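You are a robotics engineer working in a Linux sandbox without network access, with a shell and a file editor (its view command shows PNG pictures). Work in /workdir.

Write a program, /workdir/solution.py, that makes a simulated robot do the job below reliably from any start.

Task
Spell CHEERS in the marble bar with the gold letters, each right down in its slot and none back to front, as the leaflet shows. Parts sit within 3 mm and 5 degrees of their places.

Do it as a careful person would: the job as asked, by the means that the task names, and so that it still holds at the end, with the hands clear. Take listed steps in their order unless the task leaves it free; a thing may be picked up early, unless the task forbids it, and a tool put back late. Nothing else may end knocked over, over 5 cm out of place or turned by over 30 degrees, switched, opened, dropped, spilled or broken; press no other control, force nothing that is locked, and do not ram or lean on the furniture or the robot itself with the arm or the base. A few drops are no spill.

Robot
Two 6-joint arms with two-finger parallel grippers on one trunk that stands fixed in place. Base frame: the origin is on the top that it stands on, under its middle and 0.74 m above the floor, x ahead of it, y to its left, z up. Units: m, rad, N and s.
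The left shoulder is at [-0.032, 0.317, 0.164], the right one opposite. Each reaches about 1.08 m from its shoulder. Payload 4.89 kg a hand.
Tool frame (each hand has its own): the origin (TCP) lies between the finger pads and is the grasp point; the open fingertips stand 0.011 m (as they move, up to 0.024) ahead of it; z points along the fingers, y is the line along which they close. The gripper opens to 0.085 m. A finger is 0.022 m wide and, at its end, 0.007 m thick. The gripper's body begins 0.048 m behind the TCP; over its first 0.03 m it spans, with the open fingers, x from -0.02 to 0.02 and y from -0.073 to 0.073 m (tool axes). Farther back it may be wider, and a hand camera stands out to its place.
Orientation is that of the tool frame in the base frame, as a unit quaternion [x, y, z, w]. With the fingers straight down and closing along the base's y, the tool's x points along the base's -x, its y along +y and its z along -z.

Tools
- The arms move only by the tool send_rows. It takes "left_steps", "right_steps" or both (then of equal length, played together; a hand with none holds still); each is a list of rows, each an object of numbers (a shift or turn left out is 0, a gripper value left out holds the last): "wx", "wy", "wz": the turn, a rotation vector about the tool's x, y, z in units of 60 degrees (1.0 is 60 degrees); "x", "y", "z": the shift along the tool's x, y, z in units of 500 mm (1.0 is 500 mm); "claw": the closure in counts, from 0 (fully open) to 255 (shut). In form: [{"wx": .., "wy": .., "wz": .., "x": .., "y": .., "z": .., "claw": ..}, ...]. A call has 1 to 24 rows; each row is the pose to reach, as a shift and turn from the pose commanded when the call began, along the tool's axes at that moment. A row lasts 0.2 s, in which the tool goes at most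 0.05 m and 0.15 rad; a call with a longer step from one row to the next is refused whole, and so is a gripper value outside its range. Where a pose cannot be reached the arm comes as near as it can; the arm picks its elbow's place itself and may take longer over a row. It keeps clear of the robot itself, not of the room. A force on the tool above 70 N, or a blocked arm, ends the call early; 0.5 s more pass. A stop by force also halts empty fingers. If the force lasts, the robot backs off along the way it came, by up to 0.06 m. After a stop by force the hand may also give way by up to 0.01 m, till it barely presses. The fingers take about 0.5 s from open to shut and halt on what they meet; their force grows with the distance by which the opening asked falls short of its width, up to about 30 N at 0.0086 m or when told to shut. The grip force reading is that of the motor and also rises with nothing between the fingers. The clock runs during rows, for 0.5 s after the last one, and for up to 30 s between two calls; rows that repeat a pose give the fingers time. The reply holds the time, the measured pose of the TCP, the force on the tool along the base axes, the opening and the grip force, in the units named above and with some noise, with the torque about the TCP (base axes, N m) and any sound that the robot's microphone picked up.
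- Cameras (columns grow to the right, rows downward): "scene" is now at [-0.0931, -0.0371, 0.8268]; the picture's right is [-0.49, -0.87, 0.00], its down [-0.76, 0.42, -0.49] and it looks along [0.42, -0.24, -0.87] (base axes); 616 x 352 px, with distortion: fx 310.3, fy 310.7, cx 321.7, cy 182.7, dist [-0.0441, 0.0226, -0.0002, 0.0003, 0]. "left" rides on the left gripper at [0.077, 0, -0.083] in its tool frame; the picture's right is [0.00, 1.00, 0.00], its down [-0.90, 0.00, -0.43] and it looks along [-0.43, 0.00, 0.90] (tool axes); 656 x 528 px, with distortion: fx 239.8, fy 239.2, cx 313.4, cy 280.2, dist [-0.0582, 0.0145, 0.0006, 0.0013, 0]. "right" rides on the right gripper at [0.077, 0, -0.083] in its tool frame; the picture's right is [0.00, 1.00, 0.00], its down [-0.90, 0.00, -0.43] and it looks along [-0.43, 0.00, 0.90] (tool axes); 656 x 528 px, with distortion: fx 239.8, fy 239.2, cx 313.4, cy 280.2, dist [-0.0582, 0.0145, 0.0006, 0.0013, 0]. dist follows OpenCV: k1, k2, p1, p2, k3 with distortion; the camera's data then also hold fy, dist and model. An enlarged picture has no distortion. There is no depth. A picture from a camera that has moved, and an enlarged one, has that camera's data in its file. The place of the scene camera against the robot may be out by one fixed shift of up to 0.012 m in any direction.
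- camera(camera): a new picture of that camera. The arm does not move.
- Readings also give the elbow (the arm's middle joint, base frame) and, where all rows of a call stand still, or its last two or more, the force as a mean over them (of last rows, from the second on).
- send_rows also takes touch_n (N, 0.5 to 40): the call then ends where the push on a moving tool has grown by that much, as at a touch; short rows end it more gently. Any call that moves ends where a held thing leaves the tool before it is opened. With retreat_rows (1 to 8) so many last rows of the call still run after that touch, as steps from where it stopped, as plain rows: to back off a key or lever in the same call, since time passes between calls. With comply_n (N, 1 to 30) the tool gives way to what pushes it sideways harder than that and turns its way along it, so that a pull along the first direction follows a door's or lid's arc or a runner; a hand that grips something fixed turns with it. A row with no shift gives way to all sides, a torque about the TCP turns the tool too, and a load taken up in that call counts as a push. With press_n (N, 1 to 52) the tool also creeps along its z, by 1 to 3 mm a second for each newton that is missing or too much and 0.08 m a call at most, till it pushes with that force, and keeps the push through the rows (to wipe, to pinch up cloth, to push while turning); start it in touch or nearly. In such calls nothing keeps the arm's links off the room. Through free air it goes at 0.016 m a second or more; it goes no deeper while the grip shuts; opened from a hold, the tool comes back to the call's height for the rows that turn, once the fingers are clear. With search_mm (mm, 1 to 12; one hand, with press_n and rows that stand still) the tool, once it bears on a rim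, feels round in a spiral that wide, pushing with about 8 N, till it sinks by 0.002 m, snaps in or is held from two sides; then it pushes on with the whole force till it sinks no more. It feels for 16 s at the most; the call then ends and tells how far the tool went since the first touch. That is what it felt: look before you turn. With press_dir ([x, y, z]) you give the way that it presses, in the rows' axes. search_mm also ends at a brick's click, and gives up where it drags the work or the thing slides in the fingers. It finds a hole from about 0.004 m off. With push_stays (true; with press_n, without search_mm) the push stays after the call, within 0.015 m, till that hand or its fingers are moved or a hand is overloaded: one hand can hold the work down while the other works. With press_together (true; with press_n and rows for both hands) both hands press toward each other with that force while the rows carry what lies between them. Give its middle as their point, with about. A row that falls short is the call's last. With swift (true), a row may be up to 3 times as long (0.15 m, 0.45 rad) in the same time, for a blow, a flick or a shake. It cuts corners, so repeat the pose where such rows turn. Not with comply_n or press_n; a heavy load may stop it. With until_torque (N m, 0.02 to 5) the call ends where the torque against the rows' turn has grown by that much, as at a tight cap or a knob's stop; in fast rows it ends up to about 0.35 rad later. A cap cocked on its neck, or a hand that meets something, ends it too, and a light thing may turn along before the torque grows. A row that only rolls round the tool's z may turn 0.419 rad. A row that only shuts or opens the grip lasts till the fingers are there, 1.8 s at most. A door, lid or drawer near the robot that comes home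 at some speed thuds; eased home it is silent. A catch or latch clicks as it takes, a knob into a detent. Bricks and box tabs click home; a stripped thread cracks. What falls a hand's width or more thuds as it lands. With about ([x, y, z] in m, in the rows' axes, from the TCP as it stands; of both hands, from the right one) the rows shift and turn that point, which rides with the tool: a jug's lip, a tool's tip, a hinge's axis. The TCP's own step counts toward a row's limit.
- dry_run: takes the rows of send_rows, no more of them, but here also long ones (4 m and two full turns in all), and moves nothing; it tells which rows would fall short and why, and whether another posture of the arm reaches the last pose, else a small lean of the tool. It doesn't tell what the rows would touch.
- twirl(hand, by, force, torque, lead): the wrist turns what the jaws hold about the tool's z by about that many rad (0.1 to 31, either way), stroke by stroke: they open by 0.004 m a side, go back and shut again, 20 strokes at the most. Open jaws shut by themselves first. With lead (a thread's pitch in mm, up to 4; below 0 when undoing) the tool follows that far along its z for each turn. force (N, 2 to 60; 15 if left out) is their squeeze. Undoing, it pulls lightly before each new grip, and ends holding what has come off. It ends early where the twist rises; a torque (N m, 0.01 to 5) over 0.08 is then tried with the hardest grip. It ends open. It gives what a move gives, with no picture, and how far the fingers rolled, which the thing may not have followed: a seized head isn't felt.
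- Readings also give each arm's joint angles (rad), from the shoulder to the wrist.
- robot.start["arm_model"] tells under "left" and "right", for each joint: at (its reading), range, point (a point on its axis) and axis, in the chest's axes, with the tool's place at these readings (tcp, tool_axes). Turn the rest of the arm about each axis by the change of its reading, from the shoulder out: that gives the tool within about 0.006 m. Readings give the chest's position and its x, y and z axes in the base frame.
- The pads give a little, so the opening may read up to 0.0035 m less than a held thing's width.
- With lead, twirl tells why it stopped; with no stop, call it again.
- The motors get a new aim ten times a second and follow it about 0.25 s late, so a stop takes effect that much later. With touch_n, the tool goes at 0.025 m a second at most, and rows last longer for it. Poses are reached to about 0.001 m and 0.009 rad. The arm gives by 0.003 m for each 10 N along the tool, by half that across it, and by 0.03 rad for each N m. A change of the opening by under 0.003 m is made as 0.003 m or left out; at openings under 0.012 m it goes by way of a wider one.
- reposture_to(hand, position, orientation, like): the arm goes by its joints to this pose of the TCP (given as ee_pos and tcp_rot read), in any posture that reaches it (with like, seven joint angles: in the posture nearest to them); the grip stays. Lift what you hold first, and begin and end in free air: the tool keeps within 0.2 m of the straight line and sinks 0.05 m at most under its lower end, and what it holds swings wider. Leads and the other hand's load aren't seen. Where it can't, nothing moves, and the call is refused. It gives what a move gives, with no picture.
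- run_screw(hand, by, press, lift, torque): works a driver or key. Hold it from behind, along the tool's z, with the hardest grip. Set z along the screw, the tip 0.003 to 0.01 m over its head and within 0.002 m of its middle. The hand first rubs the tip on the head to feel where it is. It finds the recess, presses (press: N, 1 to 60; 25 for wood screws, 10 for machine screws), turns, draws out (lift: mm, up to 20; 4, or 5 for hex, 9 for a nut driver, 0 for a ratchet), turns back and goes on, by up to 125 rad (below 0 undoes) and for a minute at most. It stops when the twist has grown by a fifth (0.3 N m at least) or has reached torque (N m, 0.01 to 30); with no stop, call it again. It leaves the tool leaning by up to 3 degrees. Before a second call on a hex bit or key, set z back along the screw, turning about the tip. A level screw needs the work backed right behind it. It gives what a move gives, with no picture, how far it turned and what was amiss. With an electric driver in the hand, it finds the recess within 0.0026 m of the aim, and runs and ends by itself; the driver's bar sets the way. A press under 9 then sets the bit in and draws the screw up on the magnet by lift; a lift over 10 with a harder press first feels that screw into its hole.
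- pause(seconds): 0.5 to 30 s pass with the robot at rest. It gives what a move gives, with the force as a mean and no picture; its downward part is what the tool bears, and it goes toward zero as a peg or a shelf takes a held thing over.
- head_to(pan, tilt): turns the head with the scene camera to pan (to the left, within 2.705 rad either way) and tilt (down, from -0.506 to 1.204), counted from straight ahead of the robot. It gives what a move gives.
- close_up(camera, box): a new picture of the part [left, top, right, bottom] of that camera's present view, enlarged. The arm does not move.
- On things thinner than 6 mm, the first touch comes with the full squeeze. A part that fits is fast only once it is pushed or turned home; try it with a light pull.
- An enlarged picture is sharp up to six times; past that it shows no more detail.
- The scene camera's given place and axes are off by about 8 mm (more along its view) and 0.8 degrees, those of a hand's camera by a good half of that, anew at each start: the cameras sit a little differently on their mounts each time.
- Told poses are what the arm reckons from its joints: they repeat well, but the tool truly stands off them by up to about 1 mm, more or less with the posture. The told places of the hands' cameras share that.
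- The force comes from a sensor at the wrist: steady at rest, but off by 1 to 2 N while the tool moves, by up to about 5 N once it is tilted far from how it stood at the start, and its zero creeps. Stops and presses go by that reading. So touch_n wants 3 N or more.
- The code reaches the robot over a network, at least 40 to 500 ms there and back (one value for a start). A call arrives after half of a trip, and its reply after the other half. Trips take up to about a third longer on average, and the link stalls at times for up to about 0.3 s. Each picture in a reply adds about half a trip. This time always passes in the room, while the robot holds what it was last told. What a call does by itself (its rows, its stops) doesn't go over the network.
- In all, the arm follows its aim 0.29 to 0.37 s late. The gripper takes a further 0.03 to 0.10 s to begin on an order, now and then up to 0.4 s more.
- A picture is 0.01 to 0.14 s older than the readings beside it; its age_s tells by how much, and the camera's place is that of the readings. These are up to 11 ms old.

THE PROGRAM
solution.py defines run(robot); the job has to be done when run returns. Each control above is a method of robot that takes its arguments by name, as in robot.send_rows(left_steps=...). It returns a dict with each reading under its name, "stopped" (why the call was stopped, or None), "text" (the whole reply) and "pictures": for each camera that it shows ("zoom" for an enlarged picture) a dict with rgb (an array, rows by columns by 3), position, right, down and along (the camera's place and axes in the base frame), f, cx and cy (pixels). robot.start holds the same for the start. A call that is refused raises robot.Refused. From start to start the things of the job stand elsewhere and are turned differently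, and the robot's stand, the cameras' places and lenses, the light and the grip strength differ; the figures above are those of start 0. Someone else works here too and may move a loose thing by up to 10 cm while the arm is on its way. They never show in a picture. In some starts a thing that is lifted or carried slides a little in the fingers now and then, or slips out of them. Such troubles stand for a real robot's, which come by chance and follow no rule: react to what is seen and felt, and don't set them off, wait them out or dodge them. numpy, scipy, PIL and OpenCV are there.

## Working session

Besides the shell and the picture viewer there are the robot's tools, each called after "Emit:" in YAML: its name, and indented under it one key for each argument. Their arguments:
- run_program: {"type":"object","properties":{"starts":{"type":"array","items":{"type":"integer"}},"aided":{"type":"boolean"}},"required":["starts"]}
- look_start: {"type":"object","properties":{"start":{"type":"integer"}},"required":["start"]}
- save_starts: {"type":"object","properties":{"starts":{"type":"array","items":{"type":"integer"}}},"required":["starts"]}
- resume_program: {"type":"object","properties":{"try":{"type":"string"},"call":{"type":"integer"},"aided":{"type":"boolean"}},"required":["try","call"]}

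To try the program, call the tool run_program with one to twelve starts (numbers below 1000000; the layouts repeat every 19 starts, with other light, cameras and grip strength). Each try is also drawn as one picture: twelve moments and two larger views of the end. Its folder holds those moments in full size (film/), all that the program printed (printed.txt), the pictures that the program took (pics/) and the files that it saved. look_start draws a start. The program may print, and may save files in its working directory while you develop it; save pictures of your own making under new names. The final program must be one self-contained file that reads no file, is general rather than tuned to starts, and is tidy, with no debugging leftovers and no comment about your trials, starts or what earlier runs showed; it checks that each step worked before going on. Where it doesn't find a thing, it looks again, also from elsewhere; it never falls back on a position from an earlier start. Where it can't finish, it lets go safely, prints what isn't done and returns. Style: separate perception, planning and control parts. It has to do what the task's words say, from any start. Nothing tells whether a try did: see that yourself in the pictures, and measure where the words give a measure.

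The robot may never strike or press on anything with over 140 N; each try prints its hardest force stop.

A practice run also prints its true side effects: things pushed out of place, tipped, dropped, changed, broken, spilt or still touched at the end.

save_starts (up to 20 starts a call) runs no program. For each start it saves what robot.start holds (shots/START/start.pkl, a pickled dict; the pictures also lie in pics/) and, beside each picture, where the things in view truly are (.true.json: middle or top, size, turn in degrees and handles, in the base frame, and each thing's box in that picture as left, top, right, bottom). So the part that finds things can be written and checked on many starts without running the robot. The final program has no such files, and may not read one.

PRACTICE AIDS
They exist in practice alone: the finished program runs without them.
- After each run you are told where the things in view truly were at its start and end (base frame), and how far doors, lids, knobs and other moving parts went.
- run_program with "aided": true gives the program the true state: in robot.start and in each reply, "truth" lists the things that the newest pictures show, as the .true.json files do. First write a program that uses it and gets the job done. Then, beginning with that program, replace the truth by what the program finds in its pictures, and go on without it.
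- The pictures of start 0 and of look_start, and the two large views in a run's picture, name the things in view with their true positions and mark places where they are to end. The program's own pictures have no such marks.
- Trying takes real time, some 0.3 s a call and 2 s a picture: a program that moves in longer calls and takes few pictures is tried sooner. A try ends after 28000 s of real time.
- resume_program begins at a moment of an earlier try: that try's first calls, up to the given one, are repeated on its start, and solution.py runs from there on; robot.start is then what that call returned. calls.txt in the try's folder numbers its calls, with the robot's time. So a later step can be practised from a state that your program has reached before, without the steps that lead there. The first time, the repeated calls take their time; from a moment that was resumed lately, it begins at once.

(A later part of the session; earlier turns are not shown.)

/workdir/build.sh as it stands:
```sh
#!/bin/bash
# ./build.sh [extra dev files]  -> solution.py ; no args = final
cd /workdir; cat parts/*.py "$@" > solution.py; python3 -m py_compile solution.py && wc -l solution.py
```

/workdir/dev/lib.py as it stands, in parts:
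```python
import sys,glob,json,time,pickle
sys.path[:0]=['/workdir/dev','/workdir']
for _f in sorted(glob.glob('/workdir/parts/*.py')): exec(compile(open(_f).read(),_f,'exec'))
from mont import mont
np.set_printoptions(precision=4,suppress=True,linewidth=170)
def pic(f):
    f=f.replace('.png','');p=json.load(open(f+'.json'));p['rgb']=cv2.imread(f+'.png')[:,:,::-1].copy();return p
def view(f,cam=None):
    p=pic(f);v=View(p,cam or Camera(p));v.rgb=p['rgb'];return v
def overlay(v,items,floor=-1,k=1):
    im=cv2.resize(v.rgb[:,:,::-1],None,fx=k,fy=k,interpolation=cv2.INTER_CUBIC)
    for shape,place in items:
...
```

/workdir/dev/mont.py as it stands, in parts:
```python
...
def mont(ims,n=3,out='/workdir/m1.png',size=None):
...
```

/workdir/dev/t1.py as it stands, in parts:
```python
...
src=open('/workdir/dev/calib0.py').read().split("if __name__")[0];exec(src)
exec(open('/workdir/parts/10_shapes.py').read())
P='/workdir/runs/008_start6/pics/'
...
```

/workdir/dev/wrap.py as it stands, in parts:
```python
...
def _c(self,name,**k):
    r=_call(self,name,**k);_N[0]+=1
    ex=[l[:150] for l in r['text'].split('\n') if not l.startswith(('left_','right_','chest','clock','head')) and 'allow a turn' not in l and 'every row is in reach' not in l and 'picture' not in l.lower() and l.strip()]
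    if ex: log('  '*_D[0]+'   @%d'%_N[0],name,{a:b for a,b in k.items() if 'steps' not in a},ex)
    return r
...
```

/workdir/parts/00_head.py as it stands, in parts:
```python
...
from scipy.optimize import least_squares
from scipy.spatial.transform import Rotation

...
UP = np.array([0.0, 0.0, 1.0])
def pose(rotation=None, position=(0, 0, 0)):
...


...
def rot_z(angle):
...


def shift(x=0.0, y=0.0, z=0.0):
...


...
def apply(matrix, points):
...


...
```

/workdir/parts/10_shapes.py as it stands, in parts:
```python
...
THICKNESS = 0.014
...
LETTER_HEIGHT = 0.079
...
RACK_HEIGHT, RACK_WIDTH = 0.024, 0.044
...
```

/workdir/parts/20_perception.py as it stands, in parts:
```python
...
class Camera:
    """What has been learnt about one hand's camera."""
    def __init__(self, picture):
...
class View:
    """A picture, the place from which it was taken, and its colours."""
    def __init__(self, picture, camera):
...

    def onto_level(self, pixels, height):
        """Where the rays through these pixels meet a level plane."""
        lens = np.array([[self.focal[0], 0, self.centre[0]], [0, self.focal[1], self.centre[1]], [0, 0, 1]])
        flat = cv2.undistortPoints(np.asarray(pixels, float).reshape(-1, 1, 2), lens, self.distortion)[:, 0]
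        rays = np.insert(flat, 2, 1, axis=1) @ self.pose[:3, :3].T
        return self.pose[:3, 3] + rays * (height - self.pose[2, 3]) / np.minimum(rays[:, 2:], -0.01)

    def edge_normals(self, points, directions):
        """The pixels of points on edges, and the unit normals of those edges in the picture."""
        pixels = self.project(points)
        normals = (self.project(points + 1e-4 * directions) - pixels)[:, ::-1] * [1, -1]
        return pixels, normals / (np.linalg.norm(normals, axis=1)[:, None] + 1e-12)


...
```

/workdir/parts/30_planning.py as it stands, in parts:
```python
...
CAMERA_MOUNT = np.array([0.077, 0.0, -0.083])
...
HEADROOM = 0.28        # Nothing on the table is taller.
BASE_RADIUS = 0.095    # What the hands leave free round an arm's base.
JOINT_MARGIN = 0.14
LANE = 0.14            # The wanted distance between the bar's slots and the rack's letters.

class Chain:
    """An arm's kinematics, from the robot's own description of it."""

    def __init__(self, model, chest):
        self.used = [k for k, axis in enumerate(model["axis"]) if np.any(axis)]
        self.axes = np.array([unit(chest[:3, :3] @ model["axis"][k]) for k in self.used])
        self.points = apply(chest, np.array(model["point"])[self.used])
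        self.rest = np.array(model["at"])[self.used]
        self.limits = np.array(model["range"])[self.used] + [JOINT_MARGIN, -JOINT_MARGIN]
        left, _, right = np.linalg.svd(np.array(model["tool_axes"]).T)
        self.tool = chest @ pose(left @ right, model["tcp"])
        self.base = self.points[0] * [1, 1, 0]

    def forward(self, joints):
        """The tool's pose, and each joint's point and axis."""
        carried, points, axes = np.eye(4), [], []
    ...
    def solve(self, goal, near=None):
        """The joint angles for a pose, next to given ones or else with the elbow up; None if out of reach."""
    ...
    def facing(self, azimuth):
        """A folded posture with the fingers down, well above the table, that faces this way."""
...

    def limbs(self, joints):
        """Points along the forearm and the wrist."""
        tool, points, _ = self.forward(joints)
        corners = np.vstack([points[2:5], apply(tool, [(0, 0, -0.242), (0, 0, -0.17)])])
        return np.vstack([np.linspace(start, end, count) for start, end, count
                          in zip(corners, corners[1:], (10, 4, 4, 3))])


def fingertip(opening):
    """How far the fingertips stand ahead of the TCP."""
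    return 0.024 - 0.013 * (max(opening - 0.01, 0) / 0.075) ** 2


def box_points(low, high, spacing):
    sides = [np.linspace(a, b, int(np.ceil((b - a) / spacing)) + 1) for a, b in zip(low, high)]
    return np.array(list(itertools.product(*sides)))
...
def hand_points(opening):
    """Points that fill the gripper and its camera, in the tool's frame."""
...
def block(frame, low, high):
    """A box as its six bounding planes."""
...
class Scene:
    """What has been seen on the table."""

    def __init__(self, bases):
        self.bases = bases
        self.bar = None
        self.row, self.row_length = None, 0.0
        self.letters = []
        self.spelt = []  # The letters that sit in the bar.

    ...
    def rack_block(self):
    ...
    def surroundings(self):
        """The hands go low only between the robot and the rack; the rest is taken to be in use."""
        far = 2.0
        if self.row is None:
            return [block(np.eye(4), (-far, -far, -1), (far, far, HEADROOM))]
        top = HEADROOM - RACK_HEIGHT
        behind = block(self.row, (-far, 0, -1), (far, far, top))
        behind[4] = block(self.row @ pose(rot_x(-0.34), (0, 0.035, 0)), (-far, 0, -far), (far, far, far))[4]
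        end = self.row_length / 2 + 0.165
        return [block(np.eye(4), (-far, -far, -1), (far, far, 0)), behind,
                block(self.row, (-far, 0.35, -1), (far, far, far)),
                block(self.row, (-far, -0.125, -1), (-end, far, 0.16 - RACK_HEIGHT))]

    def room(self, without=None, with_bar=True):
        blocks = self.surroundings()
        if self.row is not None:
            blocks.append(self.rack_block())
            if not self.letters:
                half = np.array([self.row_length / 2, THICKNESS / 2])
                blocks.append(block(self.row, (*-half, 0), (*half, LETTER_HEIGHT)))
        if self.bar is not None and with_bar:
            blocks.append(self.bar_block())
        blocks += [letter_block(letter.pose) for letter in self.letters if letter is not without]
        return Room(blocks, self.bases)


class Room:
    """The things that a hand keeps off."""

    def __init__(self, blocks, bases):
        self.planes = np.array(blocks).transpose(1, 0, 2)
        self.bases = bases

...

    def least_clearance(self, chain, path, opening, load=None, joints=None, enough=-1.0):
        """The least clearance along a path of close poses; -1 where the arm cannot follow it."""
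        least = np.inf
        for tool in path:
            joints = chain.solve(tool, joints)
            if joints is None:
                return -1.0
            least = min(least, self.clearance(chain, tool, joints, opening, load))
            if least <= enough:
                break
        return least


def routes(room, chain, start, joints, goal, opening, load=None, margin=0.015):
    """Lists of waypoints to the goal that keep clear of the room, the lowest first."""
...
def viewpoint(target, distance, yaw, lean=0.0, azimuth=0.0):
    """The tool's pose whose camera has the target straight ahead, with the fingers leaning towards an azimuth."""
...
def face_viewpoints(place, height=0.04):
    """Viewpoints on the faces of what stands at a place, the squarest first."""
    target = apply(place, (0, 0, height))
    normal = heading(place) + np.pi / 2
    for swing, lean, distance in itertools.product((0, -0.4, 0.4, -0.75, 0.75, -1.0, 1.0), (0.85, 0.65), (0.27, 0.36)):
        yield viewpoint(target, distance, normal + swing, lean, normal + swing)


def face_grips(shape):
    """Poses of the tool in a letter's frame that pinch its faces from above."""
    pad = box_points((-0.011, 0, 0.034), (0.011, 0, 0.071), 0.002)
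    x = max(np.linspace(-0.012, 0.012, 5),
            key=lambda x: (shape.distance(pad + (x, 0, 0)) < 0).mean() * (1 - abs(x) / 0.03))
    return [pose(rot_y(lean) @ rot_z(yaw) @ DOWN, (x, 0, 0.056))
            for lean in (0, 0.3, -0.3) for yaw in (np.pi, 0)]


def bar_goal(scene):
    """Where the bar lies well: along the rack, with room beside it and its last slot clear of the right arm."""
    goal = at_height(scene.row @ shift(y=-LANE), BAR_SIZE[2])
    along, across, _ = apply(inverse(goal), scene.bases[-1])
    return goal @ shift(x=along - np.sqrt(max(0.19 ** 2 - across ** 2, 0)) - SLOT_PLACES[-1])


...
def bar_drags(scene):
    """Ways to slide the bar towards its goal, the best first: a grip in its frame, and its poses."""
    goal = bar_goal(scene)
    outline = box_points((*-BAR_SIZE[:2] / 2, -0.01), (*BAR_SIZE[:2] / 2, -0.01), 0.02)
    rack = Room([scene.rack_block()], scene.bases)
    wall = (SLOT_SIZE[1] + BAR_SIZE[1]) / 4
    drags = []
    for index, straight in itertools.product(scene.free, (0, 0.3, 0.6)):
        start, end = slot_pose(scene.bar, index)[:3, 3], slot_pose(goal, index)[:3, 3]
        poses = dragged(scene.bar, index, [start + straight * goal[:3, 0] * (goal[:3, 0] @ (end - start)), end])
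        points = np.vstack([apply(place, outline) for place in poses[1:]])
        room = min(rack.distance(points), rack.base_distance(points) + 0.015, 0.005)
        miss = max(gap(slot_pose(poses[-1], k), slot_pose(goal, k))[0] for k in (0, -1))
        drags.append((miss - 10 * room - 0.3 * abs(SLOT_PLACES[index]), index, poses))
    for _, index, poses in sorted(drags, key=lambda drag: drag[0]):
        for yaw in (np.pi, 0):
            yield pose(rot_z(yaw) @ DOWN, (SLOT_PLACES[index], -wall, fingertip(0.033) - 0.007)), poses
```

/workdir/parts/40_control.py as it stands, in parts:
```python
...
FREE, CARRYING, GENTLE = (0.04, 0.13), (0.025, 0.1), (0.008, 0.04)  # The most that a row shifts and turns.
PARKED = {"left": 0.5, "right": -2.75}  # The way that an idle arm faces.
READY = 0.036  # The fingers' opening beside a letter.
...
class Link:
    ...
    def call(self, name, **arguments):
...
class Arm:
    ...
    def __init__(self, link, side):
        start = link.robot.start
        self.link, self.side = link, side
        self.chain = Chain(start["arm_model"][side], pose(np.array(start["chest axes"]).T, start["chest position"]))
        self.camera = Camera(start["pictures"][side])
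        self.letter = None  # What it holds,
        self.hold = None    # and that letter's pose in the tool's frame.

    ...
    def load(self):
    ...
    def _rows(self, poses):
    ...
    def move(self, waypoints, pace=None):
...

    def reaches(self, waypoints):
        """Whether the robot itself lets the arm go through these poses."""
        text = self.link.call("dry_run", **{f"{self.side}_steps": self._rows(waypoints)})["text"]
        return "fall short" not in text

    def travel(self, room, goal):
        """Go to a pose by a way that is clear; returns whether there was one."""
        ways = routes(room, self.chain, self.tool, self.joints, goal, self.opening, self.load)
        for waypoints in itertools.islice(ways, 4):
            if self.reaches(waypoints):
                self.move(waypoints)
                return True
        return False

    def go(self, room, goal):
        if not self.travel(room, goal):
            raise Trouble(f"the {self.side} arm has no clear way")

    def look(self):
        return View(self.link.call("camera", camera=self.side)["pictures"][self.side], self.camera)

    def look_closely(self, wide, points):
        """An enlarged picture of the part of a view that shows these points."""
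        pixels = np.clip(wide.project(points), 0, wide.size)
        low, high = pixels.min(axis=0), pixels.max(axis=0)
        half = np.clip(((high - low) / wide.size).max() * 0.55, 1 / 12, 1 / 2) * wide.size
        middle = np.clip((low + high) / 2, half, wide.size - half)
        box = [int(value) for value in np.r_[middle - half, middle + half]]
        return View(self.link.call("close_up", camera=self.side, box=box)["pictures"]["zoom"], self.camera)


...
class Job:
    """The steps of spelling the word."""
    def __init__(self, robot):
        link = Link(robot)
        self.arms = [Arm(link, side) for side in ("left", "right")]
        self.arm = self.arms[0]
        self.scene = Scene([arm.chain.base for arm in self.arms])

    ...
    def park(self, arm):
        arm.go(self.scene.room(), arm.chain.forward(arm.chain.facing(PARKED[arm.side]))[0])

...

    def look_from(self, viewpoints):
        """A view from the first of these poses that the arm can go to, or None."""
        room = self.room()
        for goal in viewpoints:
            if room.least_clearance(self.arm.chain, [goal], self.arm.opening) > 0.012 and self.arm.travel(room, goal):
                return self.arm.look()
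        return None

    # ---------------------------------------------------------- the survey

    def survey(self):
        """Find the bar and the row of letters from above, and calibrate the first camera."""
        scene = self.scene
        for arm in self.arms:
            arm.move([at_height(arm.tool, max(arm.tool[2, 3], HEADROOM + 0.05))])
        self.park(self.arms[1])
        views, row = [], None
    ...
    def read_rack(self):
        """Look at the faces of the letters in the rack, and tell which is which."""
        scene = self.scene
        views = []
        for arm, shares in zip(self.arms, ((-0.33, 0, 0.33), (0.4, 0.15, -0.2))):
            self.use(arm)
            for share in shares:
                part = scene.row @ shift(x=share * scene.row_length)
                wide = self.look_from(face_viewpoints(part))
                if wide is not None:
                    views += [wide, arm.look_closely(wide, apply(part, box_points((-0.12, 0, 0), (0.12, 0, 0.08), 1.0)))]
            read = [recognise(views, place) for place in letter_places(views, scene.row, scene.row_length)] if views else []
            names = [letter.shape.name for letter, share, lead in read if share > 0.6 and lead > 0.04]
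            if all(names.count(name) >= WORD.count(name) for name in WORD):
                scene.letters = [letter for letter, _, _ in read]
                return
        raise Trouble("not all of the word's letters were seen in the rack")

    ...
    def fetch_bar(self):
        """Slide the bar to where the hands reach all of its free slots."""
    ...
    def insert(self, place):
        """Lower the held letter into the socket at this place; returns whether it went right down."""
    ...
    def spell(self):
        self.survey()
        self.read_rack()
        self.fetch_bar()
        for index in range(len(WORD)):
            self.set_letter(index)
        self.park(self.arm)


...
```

View /workdir/runs/009_start6/film.png

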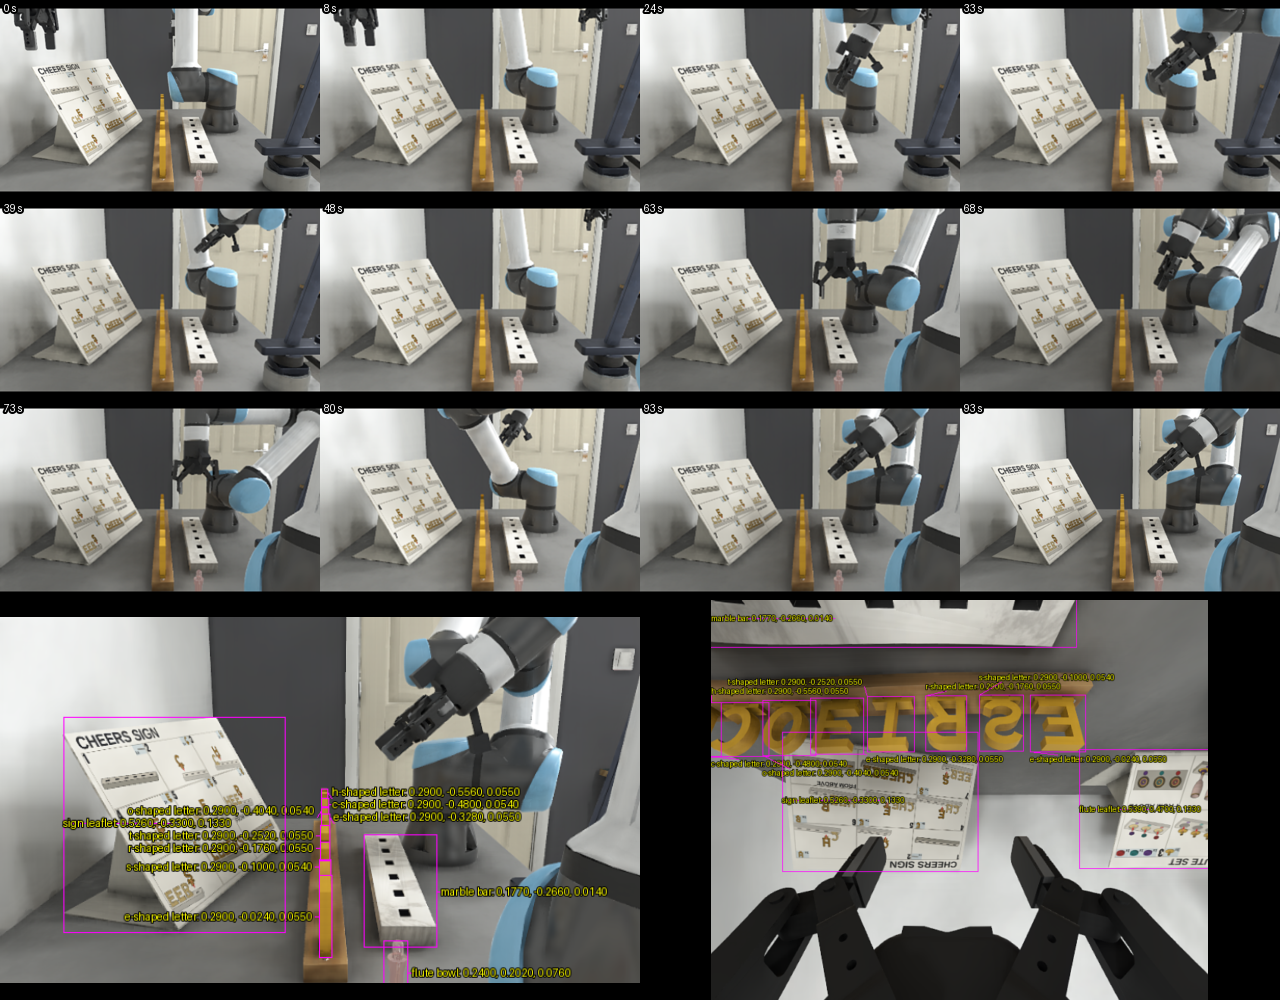

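```bash
cd /workdir
cat > dev/t4.py <<'E'
exec(open('/workdir/dev/lib.py').read())
R='/workdir/runs/009_start6/';C=pickle.load(open(R+'cams.pkl','rb'))
def cam(s):
    c=Camera(pic(R+'pics/000_'+s));c.mount_error=C[s][1];return c
L,Rr=cam('left'),cam('right')
vs=[view(R+'pics/'+f,L) for f in('027_left','028_zoom','031_left','032_zoom','036_left','037_zoom')]+[view(R+'pics/'+f,Rr) for f in('075_right','076_zoom','081_right','082_zoom')]
ims=[]
for v in (vs[4],vs[5],vs[7]):
    print(v.pose[:3,3]);ims.append(v.rgb[::-1,::-1,::-1])
for v in (vs[4],vs[5],vs[7]): ims.append(((v.evidence[::-1,::-1]+1)*127).astype(np.uint8))
mont(ims,3,'/workdir/m1.png',(525,422))
E
python3 dev/t4.py
```

```text
[ 0.0413 -0.3829  0.3024]
[ 0.0413 -0.3829  0.3024]
[ 0.0888 -0.6102  0.3581]
```

View /workdir/m1.png

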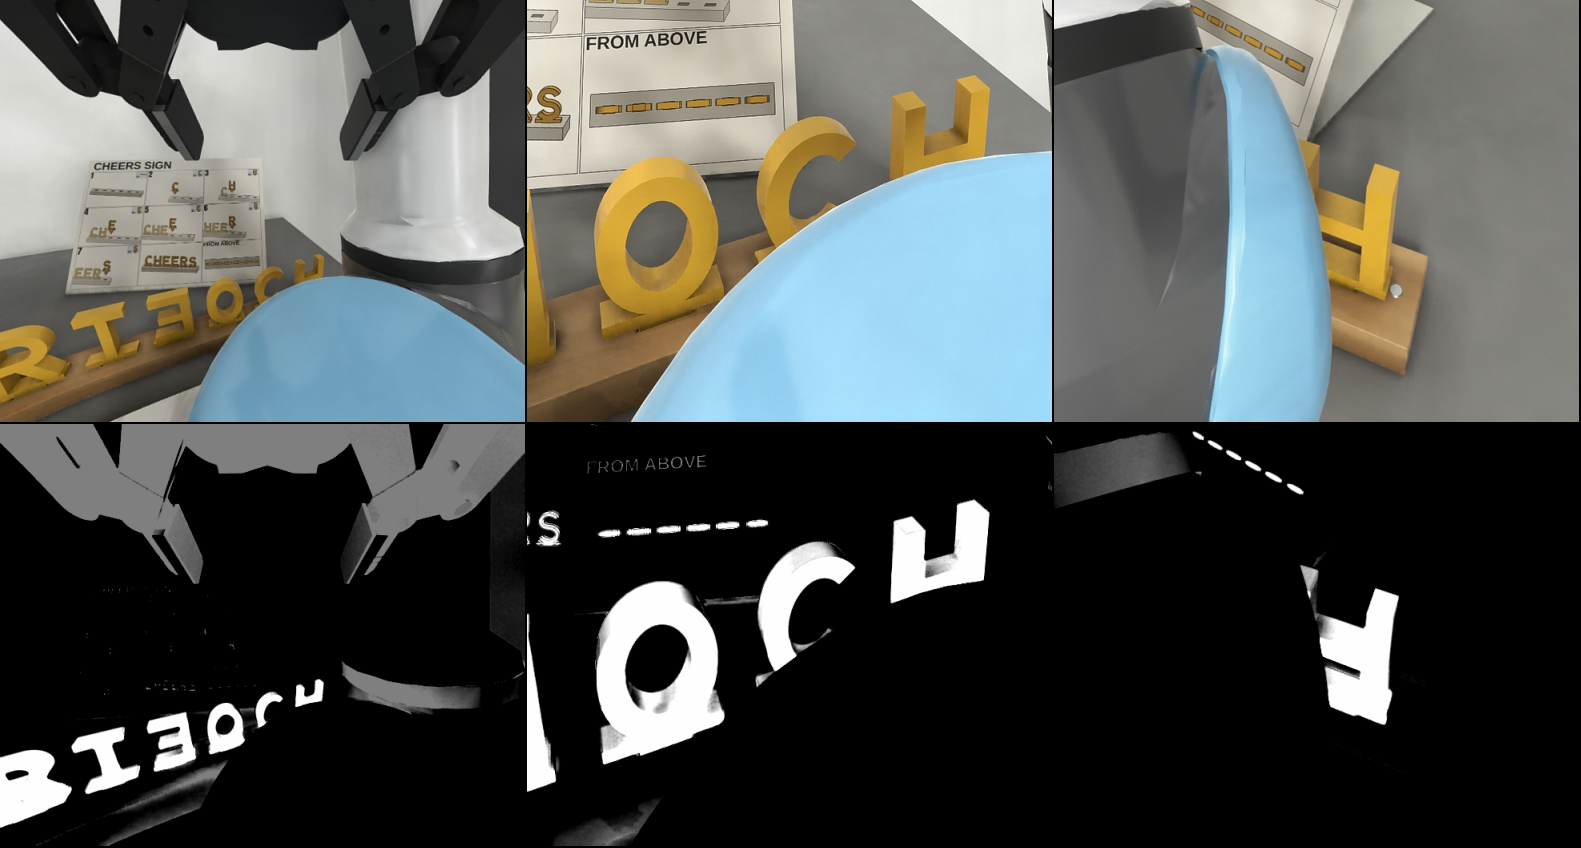

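```bash
cd /workdir; cat > dev/ed.py <<'E'
def sub(f,old,new):
    p='/workdir/parts/'+{'h':'00_head','s':'10_shapes','v':'20_perception','p':'30_planning','c':'40_control'}[f]+'.py';s=open(p).read()
    assert s.count(old)==1,(s.count(old),old[:80]);open(p,'w').write(s.replace(old,new))
def between(f,a,b,new):
    p='/workdir/parts/'+{'h':'00_head','s':'10_shapes','v':'20_perception','p':'30_planning','c':'40_control'}[f]+'.py';s=open(p).read()
    assert s.count(a)==1,(s.count(a),a);i=s.index(a);j=s.index(b,i+1) if b else len(s);open(p,'w').write(s[:i]+new+s[j:])
E
python3 - <<'E'
exec(open('/workdir/dev/ed.py').read())
between('v','    def onto_level(','    def edge_normals(','''    def rays(self, pixels):
        lens = np.array([[self.focal[0], 0, self.centre[0]], [0, self.focal[1], self.centre[1]], [0, 0, 1]])
        flat = cv2.undistortPoints(np.asarray(pixels, float).reshape(-1, 1, 2), lens, self.distortion)[:, 0]
        rays = np.insert(flat, 2, 1, axis=1) @ self.pose[:3, :3].T
        return rays / np.linalg.norm(rays, axis=1)[:, None]

    def onto_level(self, pixels, height):
        """Where the rays through these pixels meet a level plane."""
        rays = self.rays(pixels)
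        return self.pose[:3, 3] + rays * (height - self.pose[2, 3]) / np.minimum(rays[:, 2:], -0.01)

    def discount(self, balls, radius):
        """Let nothing speak against a letter where these balls may hide it."""
        grid = np.stack(np.meshgrid(np.arange(2, self.size[0], 4), np.arange(2, self.size[1], 4)), axis=-1)
        offsets = balls - self.pose[:3, 3]
        hidden = self.rays(grid) @ offsets.T > np.sqrt(np.maximum((offsets ** 2).sum(axis=1) - radius ** 2, 0))
        hidden = cv2.resize(hidden.any(axis=1).reshape(grid.shape[:2]).astype(np.uint8), tuple(map(int, self.size)))
        self.evidence = np.where(hidden, self.gold, self.evidence)

''')
sub('p','''JOINT_MARGIN = 0.14
''','''LIMB_RADIUS = 0.06
JOINT_MARGIN = 0.14
''')
sub('p','def __init__(self, model, chest):','def __init__(self, model, chest, parking):')
sub('p','''        self.base = self.points[0] * [1, 1, 0]
''','''        self.base = self.points[0] * [1, 1, 0]
        self.parked = self.forward(self.facing(parking))[0]
        self.parked_limbs = self.limbs(self.facing(parking))
''')
between('p','    def limbs(self','def fingertip','''    def limbs(self, joints):
        """The middles of balls that fill the arm: five at the shoulder first, then on to the wrist."""
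        tool, points, _ = self.forward(joints)
        aside = points[1] - points[0]
        corners = np.vstack([points[0] + 0.4 * aside, points[0] + 1.15 * aside, points[1], points[2] + aside,
                             points[2:5], apply(tool, [(0, 0, -0.242), (0, 0, -0.17)])])
        return np.vstack([np.linspace(start, end, count + 1)[1:] for start, end, count
                          in zip(corners, corners[1:], (3, 1, 9, 3, 9, 3, 3, 2))])

    def column(self):
        """The middles of balls that fill the arm's base."""
        return self.base + np.outer(np.linspace(0, 0.19, 6), UP)


''')
sub('p','''    def __init__(self, bases):
        self.bases = bases
        self.bar = None''','''    def __init__(self, chains):
        self.chains = chains
        self.bar = None''')
sub('p','return Room(blocks, self.bases)','return Room(blocks, self.chains)')
between('p','    def __init__(self, blocks, bases):','    def least_clearance','''    def __init__(self, blocks, chains):
        self.planes = np.array(blocks).transpose(1, 0, 2)
        self.chains = chains

    def distance(self, points):
        beyond = self.planes[..., :3] @ points.T + self.planes[..., 3:]
        return (np.linalg.norm(np.maximum(beyond, 0), axis=0) + np.minimum(beyond.max(axis=0), 0)).min()

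    def base_distance(self, points):
        return min(np.maximum(np.linalg.norm(points[:, :2] - chain.base[:2], axis=1) - BASE_RADIUS,
                              points[:, 2] - 0.26).min() for chain in self.chains)

    def idle_limbs(self, chain):
        return np.vstack([other.parked_limbs for other in self.chains if other is not chain])

    def clearance(self, chain, tool, joints, opening, load=None):
        """The least distance of the hand, its load and the arm from the things; -1 if they meet the robot."""
        points = hand_points(round(opening, 3))
        points = apply(tool, points if load is None else np.vstack([points, load]))
        limbs, idle = chain.limbs(joints), self.idle_limbs(chain)
        if (self.base_distance(points) < 0 or cdist(limbs, idle).min() < 2 * LIMB_RADIUS + 0.01
                or cdist(points[::3], np.vstack([limbs[:10], idle])).min() < LIMB_RADIUS + 0.01):
            return -1.0
        return min(self.distance(points), self.distance(limbs) - LIMB_RADIUS)

    def in_sight(self, chain, tool, points):
        """Whether the robot's body leaves the hand's camera a free view of these points."""
        body = np.vstack([chain.limbs(chain.solve(tool))[:25], self.idle_limbs(chain)]
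                         + [other.column() for other in self.chains])
        lines = np.linspace(apply(tool, CAMERA_MOUNT)[None], points, 20).reshape(-1, 3)
        return cdist(lines, body).min() > LIMB_RADIUS + 0.012

''')
sub('p','five at the shoulder first, then on to the wrist','from the shoulder to the wrist')
sub('p','scene.bases[-1]','scene.chains[-1].base')
sub('p','Room([scene.rack_block()], scene.bases)','Room([scene.rack_block()], scene.chains)')
sub('p','(0, 0.3, 0.6))','(0, 0.3, 0.6, 0.9))')
between('p','    for swing, lean, distance in','def face_grips','''    sides = sorted(itertools.product(np.arange(-1.0, 1.1, 0.25), (0.65, 0.85, 1.05), (0, np.pi)),
                   key=lambda side: side[2] - np.cos(side[0]) * np.sin(min(side[1], 0.85)))
    for (swing, lean, back), distance in itertools.product(sides, (0.27, 0.36)):
        azimuth = normal + swing + back
        yield viewpoint(target, distance, azimuth, lean, azimuth)


''')
sub('h','from scipy.spatial.transform','from scipy.spatial.distance import cdist\nfrom scipy.spatial.transform')
sub('c','PARKED = {"left": 0.5, "right": -2.75}','PARKING = {"left": 0.0, "right": -2.75}')
sub('c','''        self.chain = Chain(start["arm_model"][side], pose(np.array(start["chest axes"]).T, start["chest position"]))
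''','''        chest = pose(np.array(start["chest axes"]).T, start["chest position"])
        self.chain = Chain(start["arm_model"][side], chest, PARKING[side])
        self.partner = None
''')
between('c','    def reaches(self','    def go(self','''    def travel(self, room, goal):
        """Go to a pose by a way that is clear, and that the robot allows; returns whether there was one."""
        ways = routes(room, self.chain, self.tool, self.joints, goal, self.opening, self.load)
        for waypoints in itertools.islice(ways, 4):
            verdict = self.link.call("dry_run", **{f"{self.side}_steps": self._rows(waypoints)})["text"]
            if "fall short" not in verdict:
                self.move(waypoints)
                return True
            if "no clear posture" in verdict:
                break
        return False

''')
between('c','    def look(self):','    def look_closely','''    def _view(self, picture):
        view = View(picture, self.camera)
        view.discount(np.vstack([self.chain.limbs(self.joints)[:25], self.partner.chain.limbs(self.partner.joints),
                                 self.chain.column(), self.partner.chain.column()]), LIMB_RADIUS + 0.015)
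        return view

    def look(self):
        return self._view(self.link.call("camera", camera=self.side)["pictures"][self.side])

''')
sub('c','''View(self.link.call("close_up", camera=self.side, box=box)["pictures"]["zoom"], self.camera)''','''self._view(self.link.call("close_up", camera=self.side, box=box)["pictures"]["zoom"])''')
sub('c','''        self.scene = Scene([arm.chain.base for arm in self.arms])''','''        self.arms[0].partner, self.arms[1].partner = self.arms[::-1]
        self.scene = Scene([arm.chain for arm in self.arms])''')
sub('c','arm.chain.forward(arm.chain.facing(PARKED[arm.side]))[0]','arm.chain.parked')
between('c','    def look_from(self','    # ---------------------------------------------------------- the survey','''    def look_from(self, viewpoints, points=None):
        """A view from the first of these poses that the arm can go to and that shows the points, or None."""
        arm, room = self.arm, self.room()
        for goal in viewpoints:
            if (room.least_clearance(arm.chain, [goal], arm.opening, arm.load) > 0.012
                    and (points is None or room.in_sight(arm.chain, goal, points)) and arm.travel(room, goal)):
                return arm.look()
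        return None

''')
sub('c','''                wide = self.look_from(face_viewpoints(part))
                if wide is not None:
                    views += [wide, arm.look_closely(wide, apply(part, box_points((-0.12, 0, 0), (0.12, 0, 0.08), 1.0)))]
''','''                points = apply(part, box_points((-0.1, 0, 0), (0.1, 0, LETTER_HEIGHT), 0.1))
                wide = self.look_from(face_viewpoints(part), points)
                if wide is not None:
                    views += [wide, arm.look_closely(wide, points)]
''')
E
sed -i "s/ and 'picture' not in l.lower()/ and name not in('camera','close_up')/" dev/wrap.py
cat > dev/t5.py <<'E'
exec(open('/workdir/dev/lib.py').read())
st=pickle.load(open('/workdir/shots/12/start.pkl','rb'))
class R: start=st
j=Job(R());sc=j.scene
for y0 in (-.024,-.074):
  sc.row=pose(rot_z(-np.pi/2),(.29,y0-3.5*.076,.024));sc.row_length=.592;room=sc.room()
  for a,shares in zip(j.arms,((-.33,0,.33),(.33,.15))):
    print(a.side,room.least_clearance(a.chain,[a.chain.parked],.085))
    for s in shares:
        part=sc.row@shift(x=s*sc.row_length);points=apply(part, box_points((-0.1, 0, 0), (0.1, 0, LETTER_HEIGHT), 0.1));t=time.time()
        ok=[apply(g,CAMERA_MOUNT) for g in face_viewpoints(part) if room.least_clearance(a.chain,[g],.085)>.012 and room.in_sight(a.chain,g,points)]
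        print('  ',s,len(ok),*ok[:3],round(time.time()-t,1))
E
python3 dev/t5.py; ./build.sh dev/wrap.py
```

```text
left 0.045103236084150344
   -0.33 55 [ 0.0872 -0.0946  0.2422] [ 0.0195 -0.0946  0.3016] [ 0.0558 -0.0946  0.1983] 0.3
   0 35 [ 0.0872 -0.29    0.2422] [ 0.0195 -0.29    0.3016] [ 0.0935 -0.2398  0.2422] 0.4
   0.33 9 [ 0.0921 -0.301   0.3016] [ 0.1704 -0.374   0.2789] [ 0.1804 -0.3147  0.2422] 0.4
right 0.10400000000000001
   0.33 12 [ 0.0921 -0.301   0.3016] [ 0.1804 -0.3147  0.2422] [ 0.1439 -0.2578  0.3016] 0.2
   0.15 20 [ 0.0279 -0.3119  0.3016] [ 0.0526 -0.2491  0.3016] [ 0.1416 -0.2405  0.2422] 0.2
left 0.045103236084150344
   -0.33 53 [ 0.0872 -0.1446  0.2422] [ 0.0195 -0.1446  0.3016] [ 0.0558 -0.1446  0.1983] 0.3
   0 27 [ 0.0935 -0.2898  0.2422] [ 0.0279 -0.2731  0.3016] [ 0.112  -0.2428  0.2422] 0.4
   0.33 2 [ 0.1439 -0.3078  0.3016] [ 0.4077 -0.352   0.3506] 0.4
right 0.10400000000000001
   0.33 11 [ 0.1804 -0.3647  0.2422] [ 0.1439 -0.3078  0.3016] [ 0.1804 -0.706   0.2422] 0.2
   0.15 16 [ 0.0526 -0.2991  0.3016] [ 0.0921 -0.2444  0.3016] [ 0.0615 -0.2159  0.2431] 0.2
1393 solution.py
```

```bash
cd /workdir; python3 - <<'E'
exec(open('/workdir/dev/ed.py').read())
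sub('c','''        self.read_rack()
        self.fetch_bar()
''','''        self.fetch_bar()
        self.read_rack()
''')
sub('c','(0.4, 0.15, -0.2)','(0.36, 0.15, -0.2)')
E
./build.sh dev/wrap.py
```

```text
1393 solution.py
```

Emit:
run_program:
  starts: [6]
  aided: true

```text
start 6: the program ran to its end; ended at 3 s after 2 calls; force stops 0; side effects: none; picture: runs/010_start6/film.png
truly, at the start (base frame, m): marble bar middle [0.177, -0.266, 0.014], turned -92.0 degrees; c-shaped letter middle [0.29, -0.48, 0.054], turned -90.0 degrees; h-shaped letter middle [0.29, -0.556, 0.055], turned -90.0 degrees; e-shaped letter middle [0.29, -0.024, 0.055], turned -90.0 degrees; e-shaped letter middle [0.29, -0.328, 0.055], turned 90.0 degrees; r-shaped letter middle [0.29, -0.176, 0.055], turned -90.0 degrees; s-shaped letter middle [0.29, -0.1, 0.054], turned 90.0 degrees; sign leaflet middle [0.526, -0.33, 0.133], turned -106.0 degrees; t-shaped letter middle [0.29, -0.252, 0.055], turned -90.0 degrees
truly, at the end (base frame, m): marble bar middle [0.177, -0.266, 0.014], turned -92.0 degrees; c-shaped letter middle [0.29, -0.48, 0.054], turned -90.0 degrees; h-shaped letter middle [0.29, -0.556, 0.055], turned -90.0 degrees; e-shaped letter middle [0.29, -0.024, 0.055], turned -90.0 degrees; e-shaped letter middle [0.29, -0.328, 0.055], turned 90.0 degrees; r-shaped letter middle [0.29, -0.176, 0.055], turned -90.0 degrees; s-shaped letter middle [0.29, -0.1, 0.054], turned 90.0 degrees; sign leaflet middle [0.526, -0.33, 0.133], turned -106.0 degrees; t-shaped letter middle [0.29, -0.252, 0.055], turned -90.0 degrees
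Not done: the right arm has no clear way
```

```bash
cd /workdir; python3 - <<'E'
exec(open('/workdir/dev/ed.py').read())
sub('p','''        far = 2.0
        if self.row is None:
            return [block(np.eye(4), (-far, -far, -1), (far, far, HEADROOM))]
        top = HEADROOM - RACK_HEIGHT
''','''        far, top = 2.0, HEADROOM - RACK_HEIGHT
''')
sub('p','''        return [block(np.eye(4), (-far, -far, -1), (far, far, 0)), behind,
                block(self.row, (-far, 0.35, -1), (far, far, far)),''','''        return [behind, block(self.row, (-far, 0.35, -1), (far, far, far)),''')
between('p','        blocks = self.surroundings()','        if self.bar is not None and with_bar','''        if self.row is None:
            return Room([], self.chains, floor=HEADROOM)
        blocks = self.surroundings() + [self.rack_block()]
        if not self.letters:
            half = np.array([self.row_length / 2, THICKNESS / 2])
            blocks.append(block(self.row, (*-half, 0), (*half, LETTER_HEIGHT)))
''')
sub('p','if self.bar is not None and with_bar','if with_bar')
sub('p','''    def __init__(self, blocks, chains):
        self.planes = np.array(blocks).transpose(1, 0, 2)
        self.chains = chains
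''','''    def __init__(self, blocks, chains, floor=0.0):
        self.planes = np.reshape(blocks, (-1, 6, 4)).transpose(1, 0, 2)
        self.chains = chains
        self.floor = floor
''')
sub('p','np.minimum(beyond.max(axis=0), 0)).min()','np.minimum(beyond.max(axis=0), 0)).min(initial=1.0)')
sub('p','''        return min(self.distance(points), self.distance(limbs) - LIMB_RADIUS)''','''        return min(self.distance(points), points[:, 2].min() - self.floor,
                   self.distance(limbs) - LIMB_RADIUS, limbs[13:, 2].min() - LIMB_RADIUS - self.floor)''')
E
./build.sh dev/wrap.py
```

```text
1391 solution.py
```

Emit:
run_program:
  starts: [6]
  aided: true

```text
start 6: the program ran to its end; ended at 251 s after 179 calls; force stops 0; side effects: none; picture: runs/011_start6/film.png
truly, at the start (base frame, m): marble bar middle [0.177, -0.266, 0.014], turned -92.0 degrees; c-shaped letter middle [0.29, -0.48, 0.054], turned -90.0 degrees; h-shaped letter middle [0.29, -0.556, 0.055], turned -90.0 degrees; e-shaped letter middle [0.29, -0.024, 0.055], turned -90.0 degrees; e-shaped letter middle [0.29, -0.328, 0.055], turned 90.0 degrees; r-shaped letter middle [0.29, -0.176, 0.055], turned -90.0 degrees; s-shaped letter middle [0.29, -0.1, 0.054], turned 90.0 degrees; sign leaflet middle [0.526, -0.33, 0.133], turned -106.0 degrees; t-shaped letter middle [0.29, -0.252, 0.055], turned -90.0 degrees
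truly, at the end (base frame, m): marble bar middle [0.161, -0.088, 0.014], turned -86.0 degrees; c-shaped letter middle [0.149, 0.076, 0.058], turned -86.0 degrees; h-shaped letter middle [0.154, 0.011, 0.059], turned -86.0 degrees; e-shaped letter middle [0.158, -0.057, 0.075], turned -86.0 degrees; e-shaped letter middle [0.29, -0.328, 0.055], turned 90.0 degrees; r-shaped letter middle [0.29, -0.176, 0.055], turned -90.0 degrees; s-shaped letter middle [0.29, -0.1, 0.054], turned 90.0 degrees; flute bowl middle [0.24, 0.202, 0.076], turned -90.0 degrees; t-shaped letter middle [0.29, -0.252, 0.055], turned -90.0 degrees; flute leaflet middle [0.539, 0.47, 0.133], turned -90.0 degrees; o-shaped letter middle [0.29, -0.404, 0.054], turned -90.0 degrees; sign leaflet middle [0.526, -0.33, 0.133], turned -106.0 degrees
Not done: the right arm has no clear way
```

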